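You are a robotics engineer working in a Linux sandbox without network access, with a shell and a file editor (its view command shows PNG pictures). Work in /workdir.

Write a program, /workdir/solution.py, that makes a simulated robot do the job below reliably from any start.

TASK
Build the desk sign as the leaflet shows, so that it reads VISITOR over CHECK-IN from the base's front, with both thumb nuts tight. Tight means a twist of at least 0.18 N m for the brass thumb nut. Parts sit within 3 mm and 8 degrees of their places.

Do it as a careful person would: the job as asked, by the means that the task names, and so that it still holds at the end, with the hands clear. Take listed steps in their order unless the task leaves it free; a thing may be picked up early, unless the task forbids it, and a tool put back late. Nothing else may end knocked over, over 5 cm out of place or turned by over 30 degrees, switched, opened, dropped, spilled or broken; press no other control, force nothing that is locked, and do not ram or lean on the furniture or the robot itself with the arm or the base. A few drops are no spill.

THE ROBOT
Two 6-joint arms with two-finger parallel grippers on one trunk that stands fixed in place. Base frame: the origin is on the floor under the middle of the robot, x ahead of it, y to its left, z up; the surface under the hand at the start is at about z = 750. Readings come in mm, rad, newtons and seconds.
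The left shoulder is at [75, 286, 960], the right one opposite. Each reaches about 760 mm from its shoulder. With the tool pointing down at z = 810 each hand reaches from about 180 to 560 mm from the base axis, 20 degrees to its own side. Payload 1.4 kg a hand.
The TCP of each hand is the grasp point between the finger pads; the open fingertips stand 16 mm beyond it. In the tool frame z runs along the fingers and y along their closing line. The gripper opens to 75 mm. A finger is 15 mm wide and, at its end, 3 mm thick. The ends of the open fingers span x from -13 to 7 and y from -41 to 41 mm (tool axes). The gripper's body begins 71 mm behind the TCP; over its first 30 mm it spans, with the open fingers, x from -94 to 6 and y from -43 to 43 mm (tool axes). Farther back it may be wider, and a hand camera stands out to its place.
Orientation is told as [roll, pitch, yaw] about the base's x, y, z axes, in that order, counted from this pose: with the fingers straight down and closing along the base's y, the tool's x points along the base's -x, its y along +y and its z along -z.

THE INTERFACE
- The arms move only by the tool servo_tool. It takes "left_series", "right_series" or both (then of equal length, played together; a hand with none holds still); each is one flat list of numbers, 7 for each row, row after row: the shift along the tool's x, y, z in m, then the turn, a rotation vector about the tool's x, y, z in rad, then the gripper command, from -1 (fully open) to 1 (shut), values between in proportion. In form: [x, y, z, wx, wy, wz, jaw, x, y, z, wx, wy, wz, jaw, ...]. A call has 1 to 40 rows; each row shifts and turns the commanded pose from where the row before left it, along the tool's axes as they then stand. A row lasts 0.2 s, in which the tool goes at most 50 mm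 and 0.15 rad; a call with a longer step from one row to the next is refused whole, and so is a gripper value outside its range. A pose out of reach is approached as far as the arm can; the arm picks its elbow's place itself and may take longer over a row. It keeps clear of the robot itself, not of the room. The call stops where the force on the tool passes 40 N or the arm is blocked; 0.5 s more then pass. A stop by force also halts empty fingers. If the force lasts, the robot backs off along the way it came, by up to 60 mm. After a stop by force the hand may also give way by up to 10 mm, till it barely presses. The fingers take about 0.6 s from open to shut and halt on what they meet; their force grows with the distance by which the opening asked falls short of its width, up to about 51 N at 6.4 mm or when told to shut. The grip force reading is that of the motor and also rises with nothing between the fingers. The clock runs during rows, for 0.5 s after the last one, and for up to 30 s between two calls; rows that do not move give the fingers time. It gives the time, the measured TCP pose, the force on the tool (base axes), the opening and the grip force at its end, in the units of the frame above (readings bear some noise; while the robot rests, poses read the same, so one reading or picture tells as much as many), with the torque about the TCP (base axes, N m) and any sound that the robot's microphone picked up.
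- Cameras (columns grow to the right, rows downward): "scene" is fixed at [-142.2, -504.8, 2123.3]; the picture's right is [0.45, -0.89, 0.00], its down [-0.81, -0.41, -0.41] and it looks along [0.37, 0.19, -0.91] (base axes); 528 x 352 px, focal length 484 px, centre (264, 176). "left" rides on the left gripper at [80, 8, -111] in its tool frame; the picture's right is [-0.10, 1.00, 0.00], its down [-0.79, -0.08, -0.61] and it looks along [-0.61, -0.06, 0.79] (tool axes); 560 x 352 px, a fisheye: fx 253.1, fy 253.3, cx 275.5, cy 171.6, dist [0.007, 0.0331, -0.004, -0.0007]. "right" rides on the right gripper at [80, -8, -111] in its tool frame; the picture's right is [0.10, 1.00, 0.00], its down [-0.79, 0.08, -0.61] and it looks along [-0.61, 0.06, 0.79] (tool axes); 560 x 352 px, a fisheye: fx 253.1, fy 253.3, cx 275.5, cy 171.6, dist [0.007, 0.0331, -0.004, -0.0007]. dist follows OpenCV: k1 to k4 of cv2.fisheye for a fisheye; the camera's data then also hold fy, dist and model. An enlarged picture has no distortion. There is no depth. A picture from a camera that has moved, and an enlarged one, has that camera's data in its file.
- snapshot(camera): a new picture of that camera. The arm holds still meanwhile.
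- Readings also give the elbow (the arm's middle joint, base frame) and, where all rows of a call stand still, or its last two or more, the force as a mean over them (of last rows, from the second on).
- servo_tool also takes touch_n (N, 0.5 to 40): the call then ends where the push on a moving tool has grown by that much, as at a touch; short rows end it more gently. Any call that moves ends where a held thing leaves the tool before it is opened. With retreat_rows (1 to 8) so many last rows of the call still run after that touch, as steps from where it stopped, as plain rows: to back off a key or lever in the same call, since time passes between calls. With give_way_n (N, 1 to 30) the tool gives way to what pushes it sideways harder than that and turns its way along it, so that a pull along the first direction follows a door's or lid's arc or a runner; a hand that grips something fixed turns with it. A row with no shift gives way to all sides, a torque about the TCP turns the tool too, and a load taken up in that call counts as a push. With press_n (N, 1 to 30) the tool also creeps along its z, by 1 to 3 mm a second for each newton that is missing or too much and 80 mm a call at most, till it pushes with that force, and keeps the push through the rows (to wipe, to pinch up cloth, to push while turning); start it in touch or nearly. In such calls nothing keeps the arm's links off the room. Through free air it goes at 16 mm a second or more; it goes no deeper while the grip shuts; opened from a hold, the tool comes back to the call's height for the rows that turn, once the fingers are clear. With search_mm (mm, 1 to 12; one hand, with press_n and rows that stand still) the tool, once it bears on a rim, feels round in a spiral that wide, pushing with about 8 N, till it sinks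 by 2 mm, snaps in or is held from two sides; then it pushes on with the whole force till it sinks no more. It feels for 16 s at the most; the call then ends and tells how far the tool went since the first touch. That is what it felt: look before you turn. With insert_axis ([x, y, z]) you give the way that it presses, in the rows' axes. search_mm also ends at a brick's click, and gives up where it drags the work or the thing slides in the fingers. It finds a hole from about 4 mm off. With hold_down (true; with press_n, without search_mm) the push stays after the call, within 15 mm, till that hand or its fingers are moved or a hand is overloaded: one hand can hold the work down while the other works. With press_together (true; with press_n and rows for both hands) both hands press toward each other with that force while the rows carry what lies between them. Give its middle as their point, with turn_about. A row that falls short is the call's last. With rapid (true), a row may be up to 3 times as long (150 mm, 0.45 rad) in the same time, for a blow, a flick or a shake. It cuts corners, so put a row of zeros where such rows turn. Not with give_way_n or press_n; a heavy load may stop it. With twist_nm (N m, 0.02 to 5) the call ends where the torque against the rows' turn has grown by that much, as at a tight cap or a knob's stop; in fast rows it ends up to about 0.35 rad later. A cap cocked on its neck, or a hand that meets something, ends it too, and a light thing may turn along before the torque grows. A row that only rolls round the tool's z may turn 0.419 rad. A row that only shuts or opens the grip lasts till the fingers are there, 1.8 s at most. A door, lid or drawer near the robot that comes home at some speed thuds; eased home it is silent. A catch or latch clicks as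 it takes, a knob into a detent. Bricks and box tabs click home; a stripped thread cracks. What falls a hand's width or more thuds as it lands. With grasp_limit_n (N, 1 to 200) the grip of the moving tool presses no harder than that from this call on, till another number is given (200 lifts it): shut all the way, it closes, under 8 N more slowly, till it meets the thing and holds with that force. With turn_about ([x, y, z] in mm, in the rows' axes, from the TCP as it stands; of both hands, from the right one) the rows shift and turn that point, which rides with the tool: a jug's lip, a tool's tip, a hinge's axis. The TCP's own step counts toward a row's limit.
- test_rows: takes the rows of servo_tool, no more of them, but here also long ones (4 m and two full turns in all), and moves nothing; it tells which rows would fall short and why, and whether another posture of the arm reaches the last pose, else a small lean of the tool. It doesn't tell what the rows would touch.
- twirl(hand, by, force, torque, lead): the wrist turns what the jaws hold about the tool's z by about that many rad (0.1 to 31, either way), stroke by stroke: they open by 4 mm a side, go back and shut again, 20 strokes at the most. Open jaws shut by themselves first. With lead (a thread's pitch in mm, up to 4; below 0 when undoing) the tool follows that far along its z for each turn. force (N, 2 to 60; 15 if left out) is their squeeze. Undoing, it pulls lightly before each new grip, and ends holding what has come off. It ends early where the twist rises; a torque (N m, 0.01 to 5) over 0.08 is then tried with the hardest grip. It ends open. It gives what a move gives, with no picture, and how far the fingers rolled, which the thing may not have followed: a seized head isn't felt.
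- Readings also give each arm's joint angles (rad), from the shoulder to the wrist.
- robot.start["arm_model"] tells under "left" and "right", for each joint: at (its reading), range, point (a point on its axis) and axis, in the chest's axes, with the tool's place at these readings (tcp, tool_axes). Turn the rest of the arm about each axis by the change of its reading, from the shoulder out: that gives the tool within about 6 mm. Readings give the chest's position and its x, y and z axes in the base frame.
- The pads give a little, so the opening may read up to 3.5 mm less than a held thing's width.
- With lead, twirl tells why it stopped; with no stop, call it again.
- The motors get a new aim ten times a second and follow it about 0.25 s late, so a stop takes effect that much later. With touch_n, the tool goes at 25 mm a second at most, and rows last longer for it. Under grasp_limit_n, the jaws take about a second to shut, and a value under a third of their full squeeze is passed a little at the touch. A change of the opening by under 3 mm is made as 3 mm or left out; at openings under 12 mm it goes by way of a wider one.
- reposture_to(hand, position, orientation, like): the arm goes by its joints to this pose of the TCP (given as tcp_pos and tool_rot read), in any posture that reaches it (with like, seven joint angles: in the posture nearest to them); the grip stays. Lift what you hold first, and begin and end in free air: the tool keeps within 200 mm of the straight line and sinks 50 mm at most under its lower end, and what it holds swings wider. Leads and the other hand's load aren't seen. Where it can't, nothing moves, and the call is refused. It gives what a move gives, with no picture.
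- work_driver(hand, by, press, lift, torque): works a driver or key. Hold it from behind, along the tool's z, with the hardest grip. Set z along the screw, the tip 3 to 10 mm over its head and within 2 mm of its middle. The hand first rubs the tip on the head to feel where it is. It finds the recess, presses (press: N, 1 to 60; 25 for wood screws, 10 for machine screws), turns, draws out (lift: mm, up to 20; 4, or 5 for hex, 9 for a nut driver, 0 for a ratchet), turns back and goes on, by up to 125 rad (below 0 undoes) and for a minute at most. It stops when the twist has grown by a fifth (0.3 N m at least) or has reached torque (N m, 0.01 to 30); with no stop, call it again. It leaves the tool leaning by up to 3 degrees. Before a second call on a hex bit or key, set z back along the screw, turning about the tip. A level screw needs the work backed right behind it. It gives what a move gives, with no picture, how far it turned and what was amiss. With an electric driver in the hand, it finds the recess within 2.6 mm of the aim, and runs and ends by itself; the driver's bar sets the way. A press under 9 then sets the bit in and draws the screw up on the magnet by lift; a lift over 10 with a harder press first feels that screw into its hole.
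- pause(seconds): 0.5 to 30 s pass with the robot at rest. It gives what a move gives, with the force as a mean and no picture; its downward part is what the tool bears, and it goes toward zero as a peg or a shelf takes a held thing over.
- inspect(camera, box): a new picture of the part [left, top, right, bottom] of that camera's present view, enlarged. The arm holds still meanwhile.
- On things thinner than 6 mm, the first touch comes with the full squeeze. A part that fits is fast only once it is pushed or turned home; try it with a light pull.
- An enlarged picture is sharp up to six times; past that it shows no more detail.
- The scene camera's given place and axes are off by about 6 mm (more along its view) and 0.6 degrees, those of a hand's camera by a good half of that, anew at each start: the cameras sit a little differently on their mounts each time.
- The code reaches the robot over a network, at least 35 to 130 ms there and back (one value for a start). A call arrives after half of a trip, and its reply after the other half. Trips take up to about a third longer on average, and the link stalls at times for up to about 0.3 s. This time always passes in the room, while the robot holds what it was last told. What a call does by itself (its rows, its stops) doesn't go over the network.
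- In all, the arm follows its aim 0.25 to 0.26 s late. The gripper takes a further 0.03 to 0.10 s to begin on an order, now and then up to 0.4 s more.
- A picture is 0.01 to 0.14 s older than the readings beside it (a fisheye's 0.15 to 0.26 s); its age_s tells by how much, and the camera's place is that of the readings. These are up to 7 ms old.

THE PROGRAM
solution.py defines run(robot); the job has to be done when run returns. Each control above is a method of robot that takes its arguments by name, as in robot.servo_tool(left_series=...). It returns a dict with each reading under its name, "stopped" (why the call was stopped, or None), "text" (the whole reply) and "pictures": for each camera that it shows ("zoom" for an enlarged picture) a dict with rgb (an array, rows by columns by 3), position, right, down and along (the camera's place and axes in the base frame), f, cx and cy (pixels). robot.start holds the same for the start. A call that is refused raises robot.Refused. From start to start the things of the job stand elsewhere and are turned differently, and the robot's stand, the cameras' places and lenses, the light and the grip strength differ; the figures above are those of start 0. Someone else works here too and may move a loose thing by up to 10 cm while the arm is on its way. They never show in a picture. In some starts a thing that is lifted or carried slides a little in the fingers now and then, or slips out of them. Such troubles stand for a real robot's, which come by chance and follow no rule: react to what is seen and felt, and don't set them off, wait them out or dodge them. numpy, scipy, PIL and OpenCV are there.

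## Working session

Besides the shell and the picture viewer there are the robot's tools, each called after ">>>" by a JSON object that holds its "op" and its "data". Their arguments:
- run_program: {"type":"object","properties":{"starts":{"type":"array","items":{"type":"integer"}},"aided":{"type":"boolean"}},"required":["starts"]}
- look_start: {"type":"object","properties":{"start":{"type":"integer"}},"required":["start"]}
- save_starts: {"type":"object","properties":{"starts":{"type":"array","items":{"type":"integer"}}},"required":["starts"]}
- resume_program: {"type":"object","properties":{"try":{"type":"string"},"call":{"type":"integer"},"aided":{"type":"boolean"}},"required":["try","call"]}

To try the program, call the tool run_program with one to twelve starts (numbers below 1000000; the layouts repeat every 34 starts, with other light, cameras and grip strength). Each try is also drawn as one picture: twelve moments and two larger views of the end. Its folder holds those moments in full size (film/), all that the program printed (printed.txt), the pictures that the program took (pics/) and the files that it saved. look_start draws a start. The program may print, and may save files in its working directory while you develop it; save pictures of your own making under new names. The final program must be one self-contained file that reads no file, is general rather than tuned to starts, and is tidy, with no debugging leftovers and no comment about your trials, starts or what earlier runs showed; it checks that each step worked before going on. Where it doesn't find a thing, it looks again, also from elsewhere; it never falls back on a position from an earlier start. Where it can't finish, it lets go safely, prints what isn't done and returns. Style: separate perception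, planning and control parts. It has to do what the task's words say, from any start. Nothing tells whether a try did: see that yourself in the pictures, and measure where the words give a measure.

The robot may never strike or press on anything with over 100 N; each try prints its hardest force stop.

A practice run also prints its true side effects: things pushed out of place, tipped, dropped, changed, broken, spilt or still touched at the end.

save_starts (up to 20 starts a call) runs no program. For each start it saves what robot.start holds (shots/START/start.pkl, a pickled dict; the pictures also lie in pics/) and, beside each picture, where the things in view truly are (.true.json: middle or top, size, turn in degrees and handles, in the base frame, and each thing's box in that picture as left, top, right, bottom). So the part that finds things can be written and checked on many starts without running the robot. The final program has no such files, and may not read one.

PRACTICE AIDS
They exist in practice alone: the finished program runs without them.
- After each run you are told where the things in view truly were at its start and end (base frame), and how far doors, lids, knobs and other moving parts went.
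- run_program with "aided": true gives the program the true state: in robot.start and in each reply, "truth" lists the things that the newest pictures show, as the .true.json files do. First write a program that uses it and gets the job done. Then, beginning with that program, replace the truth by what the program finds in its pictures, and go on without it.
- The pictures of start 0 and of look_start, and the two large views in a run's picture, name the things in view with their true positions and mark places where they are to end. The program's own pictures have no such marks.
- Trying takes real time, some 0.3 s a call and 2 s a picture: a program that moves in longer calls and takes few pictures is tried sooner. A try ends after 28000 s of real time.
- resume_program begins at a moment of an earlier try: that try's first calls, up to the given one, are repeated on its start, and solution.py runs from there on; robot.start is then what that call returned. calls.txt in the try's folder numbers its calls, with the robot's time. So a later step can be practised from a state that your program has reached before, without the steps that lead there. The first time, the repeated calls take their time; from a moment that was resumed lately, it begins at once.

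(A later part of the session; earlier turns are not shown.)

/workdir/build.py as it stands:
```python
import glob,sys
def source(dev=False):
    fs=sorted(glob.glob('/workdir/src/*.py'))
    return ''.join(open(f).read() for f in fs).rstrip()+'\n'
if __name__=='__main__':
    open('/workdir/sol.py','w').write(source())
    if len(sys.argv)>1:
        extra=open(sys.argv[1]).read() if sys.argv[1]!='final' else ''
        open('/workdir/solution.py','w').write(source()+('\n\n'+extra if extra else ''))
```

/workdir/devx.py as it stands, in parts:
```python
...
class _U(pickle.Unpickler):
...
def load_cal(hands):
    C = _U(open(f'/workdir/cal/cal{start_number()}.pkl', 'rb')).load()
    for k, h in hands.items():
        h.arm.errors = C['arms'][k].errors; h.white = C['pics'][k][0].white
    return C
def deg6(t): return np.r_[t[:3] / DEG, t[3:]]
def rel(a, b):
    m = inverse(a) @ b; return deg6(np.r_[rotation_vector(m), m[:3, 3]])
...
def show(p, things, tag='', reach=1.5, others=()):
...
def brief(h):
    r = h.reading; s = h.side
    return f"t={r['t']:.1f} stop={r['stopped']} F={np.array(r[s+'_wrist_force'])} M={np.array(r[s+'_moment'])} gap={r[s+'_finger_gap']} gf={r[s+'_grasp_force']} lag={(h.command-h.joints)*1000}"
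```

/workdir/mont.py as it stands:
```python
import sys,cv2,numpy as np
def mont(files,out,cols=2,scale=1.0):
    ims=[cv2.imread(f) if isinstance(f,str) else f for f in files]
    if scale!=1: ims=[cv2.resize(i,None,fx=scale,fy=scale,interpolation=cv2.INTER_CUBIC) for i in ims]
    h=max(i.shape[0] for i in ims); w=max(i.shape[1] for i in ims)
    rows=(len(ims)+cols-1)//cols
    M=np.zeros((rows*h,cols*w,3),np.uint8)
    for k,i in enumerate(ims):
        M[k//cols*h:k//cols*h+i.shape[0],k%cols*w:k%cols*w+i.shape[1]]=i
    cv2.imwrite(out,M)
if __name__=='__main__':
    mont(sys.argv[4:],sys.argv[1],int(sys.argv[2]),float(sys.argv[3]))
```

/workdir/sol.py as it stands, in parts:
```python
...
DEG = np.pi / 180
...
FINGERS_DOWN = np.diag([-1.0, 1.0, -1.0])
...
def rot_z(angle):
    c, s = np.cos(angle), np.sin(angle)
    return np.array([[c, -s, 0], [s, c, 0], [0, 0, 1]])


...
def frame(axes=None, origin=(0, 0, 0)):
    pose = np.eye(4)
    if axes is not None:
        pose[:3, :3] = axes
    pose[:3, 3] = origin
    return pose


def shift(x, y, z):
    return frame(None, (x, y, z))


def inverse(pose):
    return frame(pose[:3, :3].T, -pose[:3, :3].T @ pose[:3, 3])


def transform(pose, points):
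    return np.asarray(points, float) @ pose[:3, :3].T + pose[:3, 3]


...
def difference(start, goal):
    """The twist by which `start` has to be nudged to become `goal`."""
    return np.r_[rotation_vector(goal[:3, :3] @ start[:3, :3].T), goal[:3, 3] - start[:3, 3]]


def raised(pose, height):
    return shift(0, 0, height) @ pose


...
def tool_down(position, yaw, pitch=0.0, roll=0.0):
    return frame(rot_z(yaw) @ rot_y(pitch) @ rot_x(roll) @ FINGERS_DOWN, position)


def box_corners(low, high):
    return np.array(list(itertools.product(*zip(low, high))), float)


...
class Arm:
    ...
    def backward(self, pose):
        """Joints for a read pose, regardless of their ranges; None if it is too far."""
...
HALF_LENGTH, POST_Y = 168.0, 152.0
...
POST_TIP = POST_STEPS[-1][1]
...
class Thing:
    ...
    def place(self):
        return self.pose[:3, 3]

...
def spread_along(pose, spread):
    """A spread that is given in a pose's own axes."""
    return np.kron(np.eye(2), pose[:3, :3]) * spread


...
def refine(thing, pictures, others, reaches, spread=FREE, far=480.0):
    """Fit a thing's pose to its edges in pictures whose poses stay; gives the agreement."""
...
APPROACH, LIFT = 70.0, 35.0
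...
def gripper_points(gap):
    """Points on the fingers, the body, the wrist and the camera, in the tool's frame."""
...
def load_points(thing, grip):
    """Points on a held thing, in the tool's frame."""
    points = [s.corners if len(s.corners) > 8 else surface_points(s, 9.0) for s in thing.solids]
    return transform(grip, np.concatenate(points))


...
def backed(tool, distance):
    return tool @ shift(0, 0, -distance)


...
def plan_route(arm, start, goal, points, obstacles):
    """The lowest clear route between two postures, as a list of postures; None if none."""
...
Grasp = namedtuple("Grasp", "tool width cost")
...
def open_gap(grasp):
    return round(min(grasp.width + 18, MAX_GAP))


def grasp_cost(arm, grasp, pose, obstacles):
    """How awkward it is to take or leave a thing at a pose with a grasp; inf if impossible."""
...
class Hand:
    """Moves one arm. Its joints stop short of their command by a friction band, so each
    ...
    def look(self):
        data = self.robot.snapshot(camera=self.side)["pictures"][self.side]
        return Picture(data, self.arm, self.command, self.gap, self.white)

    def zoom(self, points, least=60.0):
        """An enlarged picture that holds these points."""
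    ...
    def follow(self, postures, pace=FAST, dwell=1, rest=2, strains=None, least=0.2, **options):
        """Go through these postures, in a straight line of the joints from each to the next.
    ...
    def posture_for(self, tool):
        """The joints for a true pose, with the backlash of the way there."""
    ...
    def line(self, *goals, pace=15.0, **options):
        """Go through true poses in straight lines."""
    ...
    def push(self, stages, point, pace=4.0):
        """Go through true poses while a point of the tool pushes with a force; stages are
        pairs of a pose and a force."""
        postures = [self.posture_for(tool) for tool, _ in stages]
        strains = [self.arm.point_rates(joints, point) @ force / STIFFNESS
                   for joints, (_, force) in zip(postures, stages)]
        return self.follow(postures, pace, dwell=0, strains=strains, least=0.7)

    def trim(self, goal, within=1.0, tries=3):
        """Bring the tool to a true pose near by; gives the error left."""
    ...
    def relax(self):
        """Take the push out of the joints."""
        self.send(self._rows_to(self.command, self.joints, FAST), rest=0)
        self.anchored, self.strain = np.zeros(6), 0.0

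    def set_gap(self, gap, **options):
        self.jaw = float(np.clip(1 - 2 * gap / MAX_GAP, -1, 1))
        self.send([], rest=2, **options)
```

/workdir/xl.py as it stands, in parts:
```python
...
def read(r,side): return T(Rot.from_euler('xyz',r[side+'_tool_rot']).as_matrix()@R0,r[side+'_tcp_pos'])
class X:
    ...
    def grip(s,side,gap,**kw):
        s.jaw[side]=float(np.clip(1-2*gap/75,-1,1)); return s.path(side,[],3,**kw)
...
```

>>> {"op": "run_program", "data": {"starts": [0,5]}}

```text
start 0: the program ran to its end; ended at 432 s after 217 calls; force stops 0; side effects: none; picture: runs/016_start0/film.png
truly, at the start (base frame, mm): slotted rail middle [465.0, -249.0, 771.0], turned -92.0 degrees; top rail middle [403.0, -247.0, 769.0], turned -92.0 degrees; letter c tile middle [186.0, -86.0, 774.0], turned 82.0 degrees; letter h tile middle [357.0, -541.0, 779.0], turned -90.0 degrees; letter e tile middle [517.0, 153.0, 774.0], turned -179.0 degrees; letter c tile middle [271.0, -726.0, 774.0], turned -159.0 degrees; letter k tile middle [562.0, -603.0, 774.0], turned -175.0 degrees; dash tile middle [344.0, 164.0, 774.0], turned 169.0 degrees; letter i tile middle [350.0, 50.0, 779.0], turned -90.0 degrees; letter n tile middle [153.0, -597.0, 774.0], turned 66.0 degrees; letter v tile middle [287.0, 190.0, 774.0], turned -121.0 degrees; letter i tile middle [432.0, -593.0, 779.0], turned -90.0 degrees; letter s tile middle [425.0, 102.0, 779.0], turned -90.0 degrees; letter i tile middle [313.0, -691.0, 774.0], turned 169.0 degrees; letter t tile middle [218.0, 56.0, 774.0], turned -65.0 degrees; letter o tile middle [506.0, -478.0, 774.0], turned -56.0 degrees
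truly, at the end (base frame, mm): slotted rail middle [465.0, -249.0, 771.0], turned -92.0 degrees; top rail middle [403.0, -247.0, 769.0], turned -92.0 degrees; letter c tile middle [186.0, -86.0, 774.0], turned 82.0 degrees; letter h tile middle [357.0, -541.0, 779.0], turned -90.0 degrees; letter e tile middle [517.0, 153.0, 774.0], turned -179.0 degrees; letter c tile middle [271.0, -726.0, 774.0], turned -159.0 degrees; letter k tile middle [562.0, -603.0, 774.0], turned -175.0 degrees; dash tile middle [344.0, 164.0, 774.0], turned 169.0 degrees; letter i tile middle [350.0, 50.0, 779.0], turned -90.0 degrees; letter n tile middle [309.0, -335.0, 789.0], turned -90.0 degrees; letter v tile middle [287.0, 190.0, 774.0], turned -121.0 degrees; letter i tile middle [310.0, -198.0, 789.0], turned 90.0 degrees; letter s tile middle [425.0, 102.0, 779.0], turned -90.0 degrees; letter i tile middle [313.0, -691.0, 774.0], turned 169.0 degrees; letter t tile middle [218.0, 56.0, 774.0], turned -65.0 degrees; letter o tile middle [310.0, -164.0, 789.0], turned 89.0 degrees

start 5: the program ran to its end; ended at 436 s after 216 calls; force stops 0; side effects: none; picture: runs/016_start5/film.png
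truly, at the start (base frame, mm): slotted rail middle [516.0, -150.0, 771.0], turned -90.0 degrees; top rail middle [454.0, -150.0, 769.0], turned -90.0 degrees; letter c tile middle [244.0, 169.0, 774.0], turned -66.0 degrees; letter h tile middle [400.0, -449.0, 779.0], turned -93.0 degrees; letter e tile middle [584.0, 92.0, 774.0], turned 25.0 degrees; letter c tile middle [243.0, -409.0, 774.0], turned -49.0 degrees; letter k tile middle [516.0, -410.0, 774.0], turned -56.0 degrees; dash tile middle [217.0, 88.0, 774.0], turned 69.0 degrees; letter i tile middle [400.0, 150.0, 779.0], turned -90.0 degrees; letter n tile middle [267.0, -95.0, 774.0], turned -80.0 degrees; letter v tile middle [356.0, 311.0, 774.0], turned -171.0 degrees; letter i tile middle [472.0, -504.0, 779.0], turned -93.0 degrees; letter s tile middle [475.0, 202.0, 779.0], turned -90.0 degrees; letter i tile middle [239.0, -220.0, 774.0], turned -13.0 degrees; letter t tile middle [256.0, 23.0, 774.0], turned -75.0 degrees; letter o tile middle [532.0, -356.0, 774.0], turned 85.0 degrees
truly, at the end (base frame, mm): slotted rail middle [516.0, -150.0, 771.0], turned -90.0 degrees; top rail middle [454.0, -150.0, 769.0], turned -90.0 degrees; letter c tile middle [244.0, 169.0, 774.0], turned -66.0 degrees; letter h tile middle [361.0, -99.0, 789.0], turned 90.0 degrees; letter e tile middle [584.0, 92.0, 774.0], turned 25.0 degrees; letter c tile middle [361.0, -235.0, 789.0], turned 89.0 degrees; letter k tile middle [516.0, -410.0, 774.0], turned -56.0 degrees; dash tile middle [217.0, 88.0, 774.0], turned 69.0 degrees; letter i tile middle [400.0, 150.0, 779.0], turned -90.0 degrees; letter n tile middle [267.0, -95.0, 774.0], turned -80.0 degrees; letter v tile middle [356.0, 311.0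, 774.0], turned -171.0 degrees; letter i tile middle [361.0, -65.0, 789.0], turned 91.0 degrees; letter s tile middle [475.0, 202.0, 779.0], turned -90.0 degrees; letter i tile middle [239.0, -220.0, 774.0], turned -13.0 degrees; letter t tile middle [256.0, 23.0, 774.0], turned -75.0 degrees; letter o tile middle [532.0, -356.0, 774.0], turned 85.0 degrees
```

```bash
cd /workdir; cat runs/016_start*/stats.txt | cut -d'|' -f1,3-6
```

```text
12 | 5.0  4.5 -1.6 |-34.7 -12.8  3.7 |-34.7 -12.8  3.7 |-24.6 -1.7 -9.5 
13 | 3.5  1.4 -1.9 | 0.6 -1.3 -2.6 | 0.6 -1.3 -2.6 | 0.4  0.1 -6.6 
12 | 3.7  5.4 -1.8 |-34.9 -15.2  5.4 |-34.9 -15.2  5.4 |-24.6 -0.9 -8.3 
13 | 3.6  3.1 -1.9 | 0.2 -1.4 -3.8 | 0.2 -1.4 -3.8 | 1.1 -0.6 -6.9 
12 | 3.2  4.0 -2.0 |-0.3 -0.3 -2.3 |-0.3 -0.3 -2.3 | 0.9 -0.8 -7.0 
13 | 3.6  4.3 -1.9 | 0.1 -0.9 -2.5 | 0.1 -0.9 -2.5 | 1.1 -0.4 -6.2 
22 | 3.9  3.8 -1.8 |-0.8 -0.7 -2.0 |-0.8 -0.7 -2.0 |-0.8  1.3 -8.3 
23 | 2.1  3.7 -2.2 |-1.5 -0.4 -2.5 |-1.5 -0.4 -2.5 |-1.7  0.2 -8.4 
22 | 1.7  1.8 -2.3 |-0.8 -1.3 -2.2 |-0.8 -1.3 -2.2 |-1.6 -0.5 -8.3 
23 | 1.0  5.6 -2.0 |-0.6 -0.1 -2.9 |-0.6 -0.1 -2.9 |-1.1  0.3 -7.9 
22 | 3.5  5.0 -1.9 |-0.7 -0.7 -2.0 |-0.7 -0.7 -2.0 |-0.7  0.3 -7.9 
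23 | 1.8  4.0 -2.1 |-0.9  0.3 -2.9 |-0.9  0.3 -2.9 |-1.7  0.6 -7.7 
62 | 4.8  4.7 -1.7 |-1.6  0.7 -1.4 |-1.6  0.7 -1.4 |-0.9  0.1 -8.3 
63 | 3.2  5.1 -2.0 |-0.5 -0.1 -3.5 |-0.5 -0.1 -3.5 |-0.4  0.0 -8.2 
62 | 3.3  3.6 -1.9 |-1.1  0.6 -3.8 |-1.1  0.6 -3.8 |-0.7 -0.0 -7.9 
63 | 3.5  3.9 -1.9 |-0.8  1.0 -3.9 |-0.8  1.0 -3.9 |-0.2  1.2 -7.7 
62 | 2.4  4.3 -2.1 |-0.3  2.6 -4.2 |-1.2  2.1 -3.4 |-0.4  2.6 -7.5 
63 | 2.5  5.1 -2.1 | 0.0  3.6 -3.2 |-0.3  3.4 -3.1 | 0.1  3.9 -5.3 
12 | 1.9  2.5 -2.2 |-0.4 -3.0 -1.9 |-0.4 -3.0 -1.9 | 0.1 -1.0 -8.2 
13 | 4.6  4.9 -1.7 |-0.9 -0.9 -3.0 |-0.9 -0.9 -3.0 |-0.4 -0.0 -7.8 
12 | 2.3  4.9 -2.1 |-0.2 -1.2 -2.4 |-0.2 -1.2 -2.4 | 0.4  0.1 -7.7 
13 | 1.4  3.2 -2.2 |-0.4 -1.5 -2.9 |-0.4 -1.5 -2.9 |-0.3 -0.4 -7.9 
12 | 3.7  3.7 -1.9 | 0.5 -1.1 -3.1 | 0.5 -1.1 -3.1 | 0.4  0.1 -8.2 
13 | 2.7  4.5 -2.1 |-0.1 -0.3 -5.0 |-0.1 -0.3 -5.0 |-0.2  0.1 -7.9 
22 | 3.2  4.0 -2.0 |-1.3 -0.6 -1.0 |-1.3 -0.6 -1.0 |-0.1  1.0 -7.3 
23 | 4.1  4.0 -1.8 |-0.1 -0.3 -4.5 |-0.1 -0.3 -4.5 |-0.1  0.9 -7.1 
22 | 3.0  3.2 -2.0 |-10.4 -5.8  0.0 |-10.4 -5.8  0.0 |-11.4 -4.4 -0.0 
23 | 3.1  4.3 -2.0 |-0.7 -0.7 -1.5 |-0.7 -0.7 -1.5 |-0.2  0.5 -7.3 
22 | 3.3  3.8 -1.9 |-28.5 -15.3  4.5 |-28.5 -15.3  4.5 |-25.0  1.0 -11.9 
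23 | 3.2  3.9 -2.0 | 0.1 -1.7 -3.9 | 0.1 -1.7 -3.9 |-0.0 -0.1 -7.0 
62 | 2.4  6.2 -2.0 |-1.1 -2.7 -2.9 |-1.1 -2.7 -2.9 |-0.7 -2.1 -7.5 
63 | 1.2  3.2 -2.2 |-1.5 -2.0 -4.1 |-1.5 -2.0 -4.1 |-1.1 -2.0 -8.0 
62 | 3.8  4.1 -1.9 |-1.0 -2.3 -3.1 |-1.0 -2.3 -3.1 |-1.0 -1.7 -7.4 
63 | 4.0  4.9 -1.8 |-1.1 -1.6 -4.2 |-1.1 -1.6 -4.2 |-1.0 -1.2 -7.2 
62 | 4.8  4.5 -1.7 |-0.8 -2.5 -3.2 |-0.8 -2.5 -3.2 |-0.9 -2.0 -7.4 
63 | 3.5  4.8 -1.9 |-0.2 -1.8 -5.7 |-0.2 -1.8 -5.7 |-0.5 -1.2 -7.4 
```

```bash
cd /workdir; cat > e3.py <<'E'
exec(open('/workdir/devx.py').read())
def run(robot):
    H = {k: Hand(robot, k) for k in ('left', 'right')}; C = load_cal(H); h = H['right']
    base = C['base']; things = [base, *C['rails'], *C['tiles'], *C['nuts'], *C['trays'], C['leaflet'], C['stand']]
    H['left'].follow([H['left'].arm.backward(tool_down((200, 520, 985), 55 * DEG))])
    def travel(tool):
        pts = gripper_points(round(h.gap))
        if h.held: pts = np.r_[pts, load_points(h.held, h.grip)]
        t0 = time.time(); route = plan_route(h.arm, h.joints, h.posture_for(tool), pts, [t for t in things if t is not h.held])
        h.follow(route); print('  travel', len(route), round(time.time() - t0, 1), rel(tool, h.tool))
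    post = base.pose @ shift(0, -POST_Y, 0)
    # close views of the post
    for yaw, pitch, z in ((0, 0, 150), (90, 0, 150), (-60, 0, 150)):
        tool = tool_down(transform(post, (0, 0, z + 15)), yaw * DEG) @ shift(30, 0, 0)
        travel(tool)
        for lo, hi in ((112, 146), (50, 80)):
            p = h.zoom(transform(post, box_corners((-9, -9, lo), (9, 9, hi))), 50)
            if lo > 100:
                q = h.look(); old = base.pose; print('base', refine(base, [q], things, (4, 2, 1), np.r_[1e-5, 1e-5, 1 * DEG, 3, 3, 1.]), deg6(difference(old, base.pose))); post = base.pose @ shift(0, -POST_Y, 0)
            show(p, [base], f'post {yaw}'); pickle.dump((p, base), open(f'post_{yaw}_{lo}.pkl', 'wb'))
    nut = min(C['nuts'], key=lambda n: n.place[1]); others = [x for x in things if x is not nut]
    nut.pose = frame(None, nut.place)
    gs = [Grasp(frame(rot_z(a * DEG) @ FINGERS_DOWN, (0, 0, 12)), 26, 0) for a in range(0, 360, 15)]
    g = min(gs, key=lambda g: grasp_cost(h.arm, g, nut.pose, others)); h.jaw = 1 - 2 * open_gap(g) / 75
    travel(backed(nut.pose @ g.tool, 45))
    p = h.zoom(transform(nut.pose, box_corners((-20, -20, -10), (20, 20, 10)))); old = nut.pose
    print('nut', refine(nut, [p], others, (6, 3, 2), np.r_[1e-5, 1e-5, 1e-5, 9, 9, .7]), deg6(difference(old, nut.pose))); show(p, [nut], 'nut')
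    h.line(nut.pose @ g.tool); print('trim', h.trim(nut.pose @ g.tool, 1.0), rel(nut.pose @ g.tool, h.tool))
    h.set_gap(0); print(brief(h)); nominal = inverse(g.tool); d = rel(nominal, inverse(h.tool) @ nut.pose); print('grip', d)
    m = inverse(h.tool) @ nut.pose; h.grip = frame(nominal[:3, :3], m[:3, 3] * (1, 0, 1)); h.held = nut
    h.line(raised(h.tool, LIFT)); print(brief(h))
    def in_hand(p):
        nut.pose = p.tool @ h.grip
        fit = refine(nut, [p], [], (3, 2, 1), spread_along(p.tool, np.r_[.5 * DEG, 1.5 * DEG, 1e-5, 1, .5, 1]))
        new = inverse(p.tool) @ nut.pose; print(f'  hand {fit:.2f}', new[:3, 3], new[:3, 2]); return new
    p = h.zoom(transform(h.tool @ h.grip, box_corners((-15, -15, -10), (15, 15, 10)))); h.grip = in_hand(p); show(p, [nut], 'held')
    def above(z, yaw): return tool_down(transform(base.pose, (0, -POST_Y, POST_TIP + z + 8)), yaw * DEG) @ shift(*-h.grip[:3, 3])
    def felt(): return transform(inverse(base.pose) @ h.tool @ h.grip, (0, 0, -8)) - (0, -POST_Y, POST_TIP)
    def measure(tag):
        p = h.zoom(np.r_[transform(h.tool @ h.grip, box_corners((-15, -15, -10), (15, 15, 10))), transform(base.pose, box_corners((-9, -161, 60), (9, -143, 140)))])
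        h.grip = in_hand(p); old = base.pose
        print(tag, 'base', refine(base, [p], [nut], (3, 2, 1), np.r_[1e-5, 1e-5, 1e-5, 2, 2, .5]), deg6(difference(old, base.pose))[3:], 'felt', felt()); show(p, [nut, base], tag)
    travel(above(30, 90)); h.line(above(12, 90)); measure('90')
    h.line(above(12, 0)); measure('0'); h.line(above(3, 0), pace=4); print('trim', h.trim(above(3, 0), .7, 4), felt())
    pt = h.grip[:3, 3]
    h.push([(above(-3, 0), (0, 0, 0))], pt, 3); print('touch', felt(), brief(h)); measure('touch')
    h.push([(above(-4, 0), (0, 0, -3))], pt, 3); print('press', felt(), brief(h), h.reading['text'][:600])
    h.relax(); z = felt()[2]
    h.push([(above(z - 1, -a), (0, 0, -3)) for a in range(8, 97, 8)], pt, 10); print('turned', felt(), brief(h), h.reading.get('sound')); measure('turned')
    h.relax(); h.push([(above(z + 3, -96), (0, 0, 2))], pt, 3); print('pull', felt(), brief(h))
    h.line(above(z - .5, -96)); h.relax()
    for k in range(2):
        h.reading = robot.twirl(hand='right', by=12, force=15, torque=.3, lead=1.0); h.command = h.joints; h.jaw = 1 - 2 * h.gap / 75
        print('twirl', felt(), brief(h), h.joints, h.reading['text'][:900] if k == 0 else '')
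        p = h.zoom(transform(base.pose, box_corners((-20, -172, 110), (20, -132, 170)))); show(p, [], 'twirled')
    print(' ' * 3000)
E
python build.py e3.py
```

```text
(no output)
```

>>> {"op": "run_program", "data": {"starts": [5]}}

```text
start 5: the program crashed; ended at 6 s after 4 calls; force stops 0; side effects: none; picture: runs/017_start5/film.png
truly, at the start (base frame, mm): slotted rail middle [516.0, -150.0, 771.0], turned -90.0 degrees; top rail middle [454.0, -150.0, 769.0], turned -90.0 degrees; letter c tile middle [244.0, 169.0, 774.0], turned -66.0 degrees; letter h tile middle [400.0, -449.0, 779.0], turned -93.0 degrees; letter e tile middle [584.0, 92.0, 774.0], turned 25.0 degrees; letter c tile middle [243.0, -409.0, 774.0], turned -49.0 degrees; letter k tile middle [516.0, -410.0, 774.0], turned -56.0 degrees; dash tile middle [217.0, 88.0, 774.0], turned 69.0 degrees; letter i tile middle [400.0, 150.0, 779.0], turned -90.0 degrees; letter n tile middle [267.0, -95.0, 774.0], turned -80.0 degrees; letter v tile middle [356.0, 311.0, 774.0], turned -171.0 degrees; letter i tile middle [472.0, -504.0, 779.0], turned -93.0 degrees; letter s tile middle [475.0, 202.0, 779.0], turned -90.0 degrees; letter i tile middle [239.0, -220.0, 774.0], turned -13.0 degrees; letter t tile middle [256.0, 23.0, 774.0], turned -75.0 degrees; letter o tile middle [532.0, -356.0, 774.0], turned 85.0 degrees
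truly, at the end (base frame, mm): slotted rail middle [516.0, -150.0, 771.0], turned -90.0 degrees; top rail middle [454.0, -150.0, 769.0], turned -90.0 degrees; letter c tile middle [244.0, 169.0, 774.0], turned -66.0 degrees; letter h tile middle [400.0, -449.0, 779.0], turned -93.0 degrees; letter e tile middle [584.0, 92.0, 774.0], turned 25.0 degrees; letter c tile middle [243.0, -409.0, 774.0], turned -49.0 degrees; letter k tile middle [516.0, -410.0, 774.0], turned -56.0 degrees; dash tile middle [217.0, 88.0, 774.0], turned 69.0 degrees; letter i tile middle [400.0, 150.0, 779.0], turned -90.0 degrees; letter n tile middle [267.0, -95.0, 774.0], turned -80.0 degrees; letter v tile middle [356.0, 311.0, 774.0], turned -171.0 degrees; letter i tile middle [472.0, -504.0, 779.0], turned -93.0 degrees; letter s tile middle [475.0, 202.0, 779.0], turned -90.0 degrees; letter i tile middle [239.0, -220.0, 774.0], turned -13.0 degrees; letter t tile middle [256.0, 23.0, 774.0], turned -75.0 degrees; letter o tile middle [532.0, -356.0, 774.0], turned 85.0 degrees
  travel 1 1.6 [-0.28  0.17 -0.05  0.06  1.22  1.01]
base 0.8815805783987923 [-0.    0.    0.    0.24 -1.48 -0.14]
Traceback (most recent call last):
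  File "solution.py", line 1546, in run
    show(p, [base], f'post {yaw}'); pickle.dump((p, base), open(f'post_{yaw}_{lo}.pkl', 'wb'))
                                    ~~~~~~~~~~~^^^^^^^^^^^^^^^^^^^^^^^^^^^^^^^^^^^^^^^^^^^^^^^
_pickle.PicklingError: Can't pickle <class '<run_path>.Picture'>: import of module '<run_path>' failed
```

```bash
cd /workdir; cat runs/017_start5/printed.txt | cut -c1-1200; python mont.py /tmp/m.png 4 0.75 runs/017_start5/dbg_*.png
```

```text
  travel 1 1.6 [-0.28  0.17 -0.05  0.06  1.22  1.01]
base 0.8815805783987923 [-0.    0.    0.    0.24 -1.48 -0.14]
Traceback (most recent call last):
  File "solution.py", line 1546, in run
    show(p, [base], f'post {yaw}'); pickle.dump((p, base), open(f'post_{yaw}_{lo}.pkl', 'wb'))
                                    ~~~~~~~~~~~^^^^^^^^^^^^^^^^^^^^^^^^^^^^^^^^^^^^^^^^^^^^^^^
_pickle.PicklingError: Can't pickle <class '<run_path>.Picture'>: import of module '<run_path>' failed
```

View /tmp/m.png

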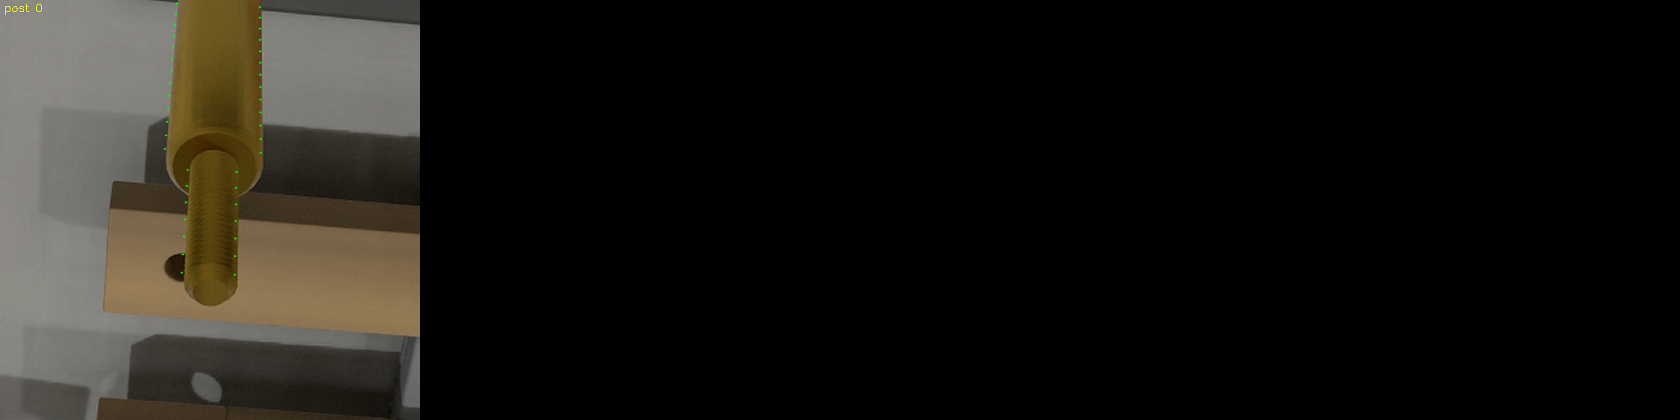

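```bash
cd /workdir; cat >> devx.py <<'E'
class _P(pickle.Pickler):
    def persistent_id(self, o):
        return o.__name__ if isinstance(o, type) and globals().get(o.__name__) is o and o.__module__ == __name__ else None
_U.persistent_load = lambda self, n: globals()[n]
def dump(o, path):
    with open(path, 'wb') as f: _P(f).dump(o)
def load(path): return _U(open(path, 'rb')).load()
E
sed -i "s/pickle.dump((p, base), open(f'post_{yaw}_{lo}.pkl', 'wb'))/dump((p, base), f'post_{yaw}_{lo}.pkl')/" e3.py; python build.py e3.py
```

```text
(no output)
```

>>> {"op": "run_program", "data": {"starts": [5]}}

```text
start 5: the program ran to its end; ended at 120 s after 41 calls; force stops 0; side effects: sg nut1 is still touched; picture: runs/018_start5/film.png
truly, at the start (base frame, mm): slotted rail middle [516.0, -150.0, 771.0], turned -90.0 degrees; top rail middle [454.0, -150.0, 769.0], turned -90.0 degrees; letter c tile middle [244.0, 169.0, 774.0], turned -66.0 degrees; letter h tile middle [400.0, -449.0, 779.0], turned -93.0 degrees; letter e tile middle [584.0, 92.0, 774.0], turned 25.0 degrees; letter c tile middle [243.0, -409.0, 774.0], turned -49.0 degrees; letter k tile middle [516.0, -410.0, 774.0], turned -56.0 degrees; dash tile middle [217.0, 88.0, 774.0], turned 69.0 degrees; letter i tile middle [400.0, 150.0, 779.0], turned -90.0 degrees; letter n tile middle [267.0, -95.0, 774.0], turned -80.0 degrees; letter v tile middle [356.0, 311.0, 774.0], turned -171.0 degrees; letter i tile middle [472.0, -504.0, 779.0], turned -93.0 degrees; letter s tile middle [475.0, 202.0, 779.0], turned -90.0 degrees; letter i tile middle [239.0, -220.0, 774.0], turned -13.0 degrees; letter t tile middle [256.0, 23.0, 774.0], turned -75.0 degrees; letter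 o tile middle [532.0, -356.0, 774.0], turned 85.0 degrees
truly, at the end (base frame, mm): slotted rail middle [516.0, -150.0, 771.0], turned -90.0 degrees; top rail middle [454.0, -150.0, 769.0], turned -90.0 degrees; letter c tile middle [244.0, 169.0, 774.0], turned -66.0 degrees; letter h tile middle [400.0, -449.0, 779.0], turned -93.0 degrees; letter e tile middle [584.0, 92.0, 774.0], turned 25.0 degrees; letter c tile middle [243.0, -409.0, 774.0], turned -49.0 degrees; letter k tile middle [516.0, -410.0, 774.0], turned -56.0 degrees; dash tile middle [217.0, 88.0, 774.0], turned 69.0 degrees; letter i tile middle [400.0, 150.0, 779.0], turned -90.0 degrees; letter n tile middle [267.0, -95.0, 774.0], turned -80.0 degrees; letter v tile middle [356.0, 311.0, 774.0], turned -171.0 degrees; letter i tile middle [472.0, -504.0, 779.0], turned -93.0 degrees; letter s tile middle [475.0, 202.0, 779.0], turned -90.0 degrees; letter i tile middle [239.0, -220.0, 774.0], turned -13.0 degrees; letter t tile middle [256.0, 23.0, 774.0], turned -75.0 degrees; letter o tile middle [532.0, -356.0, 774.0], turned 85.0 degrees
```

```bash
cd /workdir; cat runs/018_start5/printed.txt | cut -c1-1200; python mont.py /tmp/m.png 5 0.7 runs/018_start5/dbg_*.png
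```

```text
  travel 1 1.8 [-0.28  0.17 -0.17 -0.14  1.32  0.91]
base 0.8755210798561135 [-0.   -0.   -0.09  0.76 -1.44 -0.27]
  travel 1 2.5 [ 0.08  0.57  0.3   2.32  0.61 -0.15]
base 0.8627240776160802 [-0.   -0.    0.38 -0.06  1.88  0.05]
  travel 1 3.9 [ 0.02  0.27 -0.33  2.32  0.12 -0.93]
base 0.8849983124828251 [-0.    0.   -0.47 -0.03 -1.5   0.7 ]
  travel 3 5.3 [-0.16  0.02  0.29 -0.28  2.77  2.14]
nut 0.42135444674060957 [ 0.   -0.   -0.    1.61  0.69 -1.11]
trim 0.9013781776356534 [ 0.04 -0.08 -0.31  0.1   0.01  0.9 ]
t=27.8 stop=None F=[ 0.3 -0.1  2.5] M=[ 0.03  0.04 -0.05] gap=24.5 gf=55.4 lag=[ 4.16 14.64 11.58 -6.87 -9.07 -5.52]
grip [-0.    0.05 -0.42  0.34 -0.03  1.1 ]
t=29.5 stop=None F=[-1.2  0.4 -3.5] M=[ 0.04 -0.04 -0.04] gap=24.5 gf=55.9 lag=[  4.82 -14.91 -13.84   8.61  -8.27  -2.71]
  hand 0.27 [-0.1  -0.29 11.69] [-0.02 -0.   -1.  ]
  travel 3 4.5 [-0.06 -0.28  0.04  0.24  2.33 -0.17]
  hand 0.28 [ 0.06 -0.25 11.67] [-0.02 -0.   -1.  ]
90 base 0.5857506854454063 [ 0.26  1.37 -0.8 ] felt [ 1.68 -2.94 14.75]
  hand 0.33 [-0.09 -0.49 11.84] [-0.02 -0.   -1.  ]
0 base 0.7974230074984533 [ 0.31 -1.44  0.32] felt [ 0.95  3.21 10.74]
trim 0.6227608554975433 [-0.31 -0.06  2.42]
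touch [ 0.38 -0.24 -3.4 ] t=44.9 stop=None F=[ 0.6 -0.3  2.5] M=[-0.04  0.09 -0.07] gap=24.5 gf=56.3 lag=[  5.51  10.98  15.78  -8.59   9.74 -10.01]
  hand 0.33 [-0.77 -0.29 12.73] [-0.05 -0.   -1.  ]
touch base 0.7541236897933906 [-0.69  0.65 -0.18] felt [ 1.54 -0.67 -4.1 ]
press [ 1.23 -0.34 -8.94] t=46.9 stop=None F=[3.9 0.3 1. ] M=[-0.01  0.04 -0.04] gap=24.5 gf=55.5 lag=[  6.45  -8.07   7.64   0.99   7.32 -10.88] t: 46.9
left_tcp_pos: [198.0, 518.2, 985.2]
left_tool_rot: [-0.003, 0.003, 0.96]
left_wrist_force: [1.0, 2.8, 1.1]
left_mean force: [1.64, 2.68, 1.09]
left_moment: [-0.01, 0.05, 0.04]
left_finger_gap: 75.0
left_grasp_force: 0.0
left_joint angles: [-1.002, 0.117, 0.0, 1.681, 1.347, 1.567, -0.042]
left_elbow: [87.1, 343.0, 1222.0]
right_tcp_pos: [360.5, -301.4, 903.7]
right_tool_rot: [0.012, -0.002, -0.003]
right_wrist_force: [3.9, 0.3, 1.0]
right_mean force: [4.28, 0.14, 0.89]
right_moment: [-0.01, 0.04, -0.04]
right_finger_gap: 24.5
right_grasp_force: 55.5
right_joint angles: [-0.01, 0.312, 0.
turned [  0.59  -2.23 -10.31] t=52.0 stop=None F=[4.  1.3 3.6] M=[-0.03 -0.4   0.11] gap=24.5 gf=55.8 lag=[ -1.66  -7.3   26.47  -8.81 -15.97  25.92] None
  hand 0.33 [ 0.23 -0.19 11.53] [-0.02 -0.   -1.  ]
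turned base 0.8287244891359128 [-0.28 -1.83 -0.11] felt [ 1.02  0.41 -9.01]
pull [ 0.24  0.68 -8.14] t=54.6 stop=None F=[ 2.1  2.8 -6.4] M=[-0.23 -0.06 -0.01] gap=24.5 gf=55.9 lag=[ -8.77 -25.92  -5.12  15.36  22.21  -0.61]
twirl [ -0.72  -0.62 -18.39] t=88.5 stop=the arm has no room for the strokes F=[ 4.2 -0.5  0.8] M=[-0.03  0.05  0.01] gap=25.2 gf=11.0 lag=[0. 0. 0. 0. 0. 0.] [-0.16  0.11  2.06  1.    0.01  2.04] t: 88.5
left_tcp_pos: [197.8, 517.7, 985.3]
left_tool_rot: [-0.005, 0.002, 0.958]
left_wrist_force: [1.2, 1.6, -0.2]
left_moment: [-0.04, 0.06, -0.01]
left_finger_gap: 75.0
left_grasp_force: 0.1
left_joint angles: [-1.002, 0.113, 0.0, 1.684, 1.346, 1.566, -0.044]
left_elbow: [87.1, 342.1, 1222.0]
right_tcp_pos: [359.6, -306.1, 893.0]
right_tool_rot: [-0.032, -0.008, -2.199]
right_wrist_force: [4.2, -0.5, 0.8]
right_moment: [-0.03, 0.05, 0.01]
right_finger_gap: 25.2
right_grasp_force: 11.0
right_joint angles: [-0.155, 0.108, 0.0, 2.063, 1.002, 1.564, 2.044]
right_elbow: [108.2, -307.0, 1221.9]
chest position: [0.2, 0.0, 959.9]
chest axes: [[1.0, 0.0, 0.0], [0.0, 1.0, 0.0], [0.0, 0.0, 1.0]]
fingers rolled: 0.052
strokes: 3
stopped: the arm has no room for the strokes
twirl [ -2.75  -2.85 -29.92] t=120.2 stop=the arm has no room for the strokes F=[ 3.5 -0.2  0. ] M=[-0.04  0.11  0.1 ] gap=23.4 gf=13.2 lag=[0. 0. 0. 0. 0. 0.] [-0.17  0.13  2.08  0.97  0.01  2.04] 
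                                                                                                                                                                                                                                                                                                                                                                                                                                                                                                                                                                                                                                                                                                                                                                                                                                                                                                                                                                                                                                                                                                                                                                                                                                                
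```

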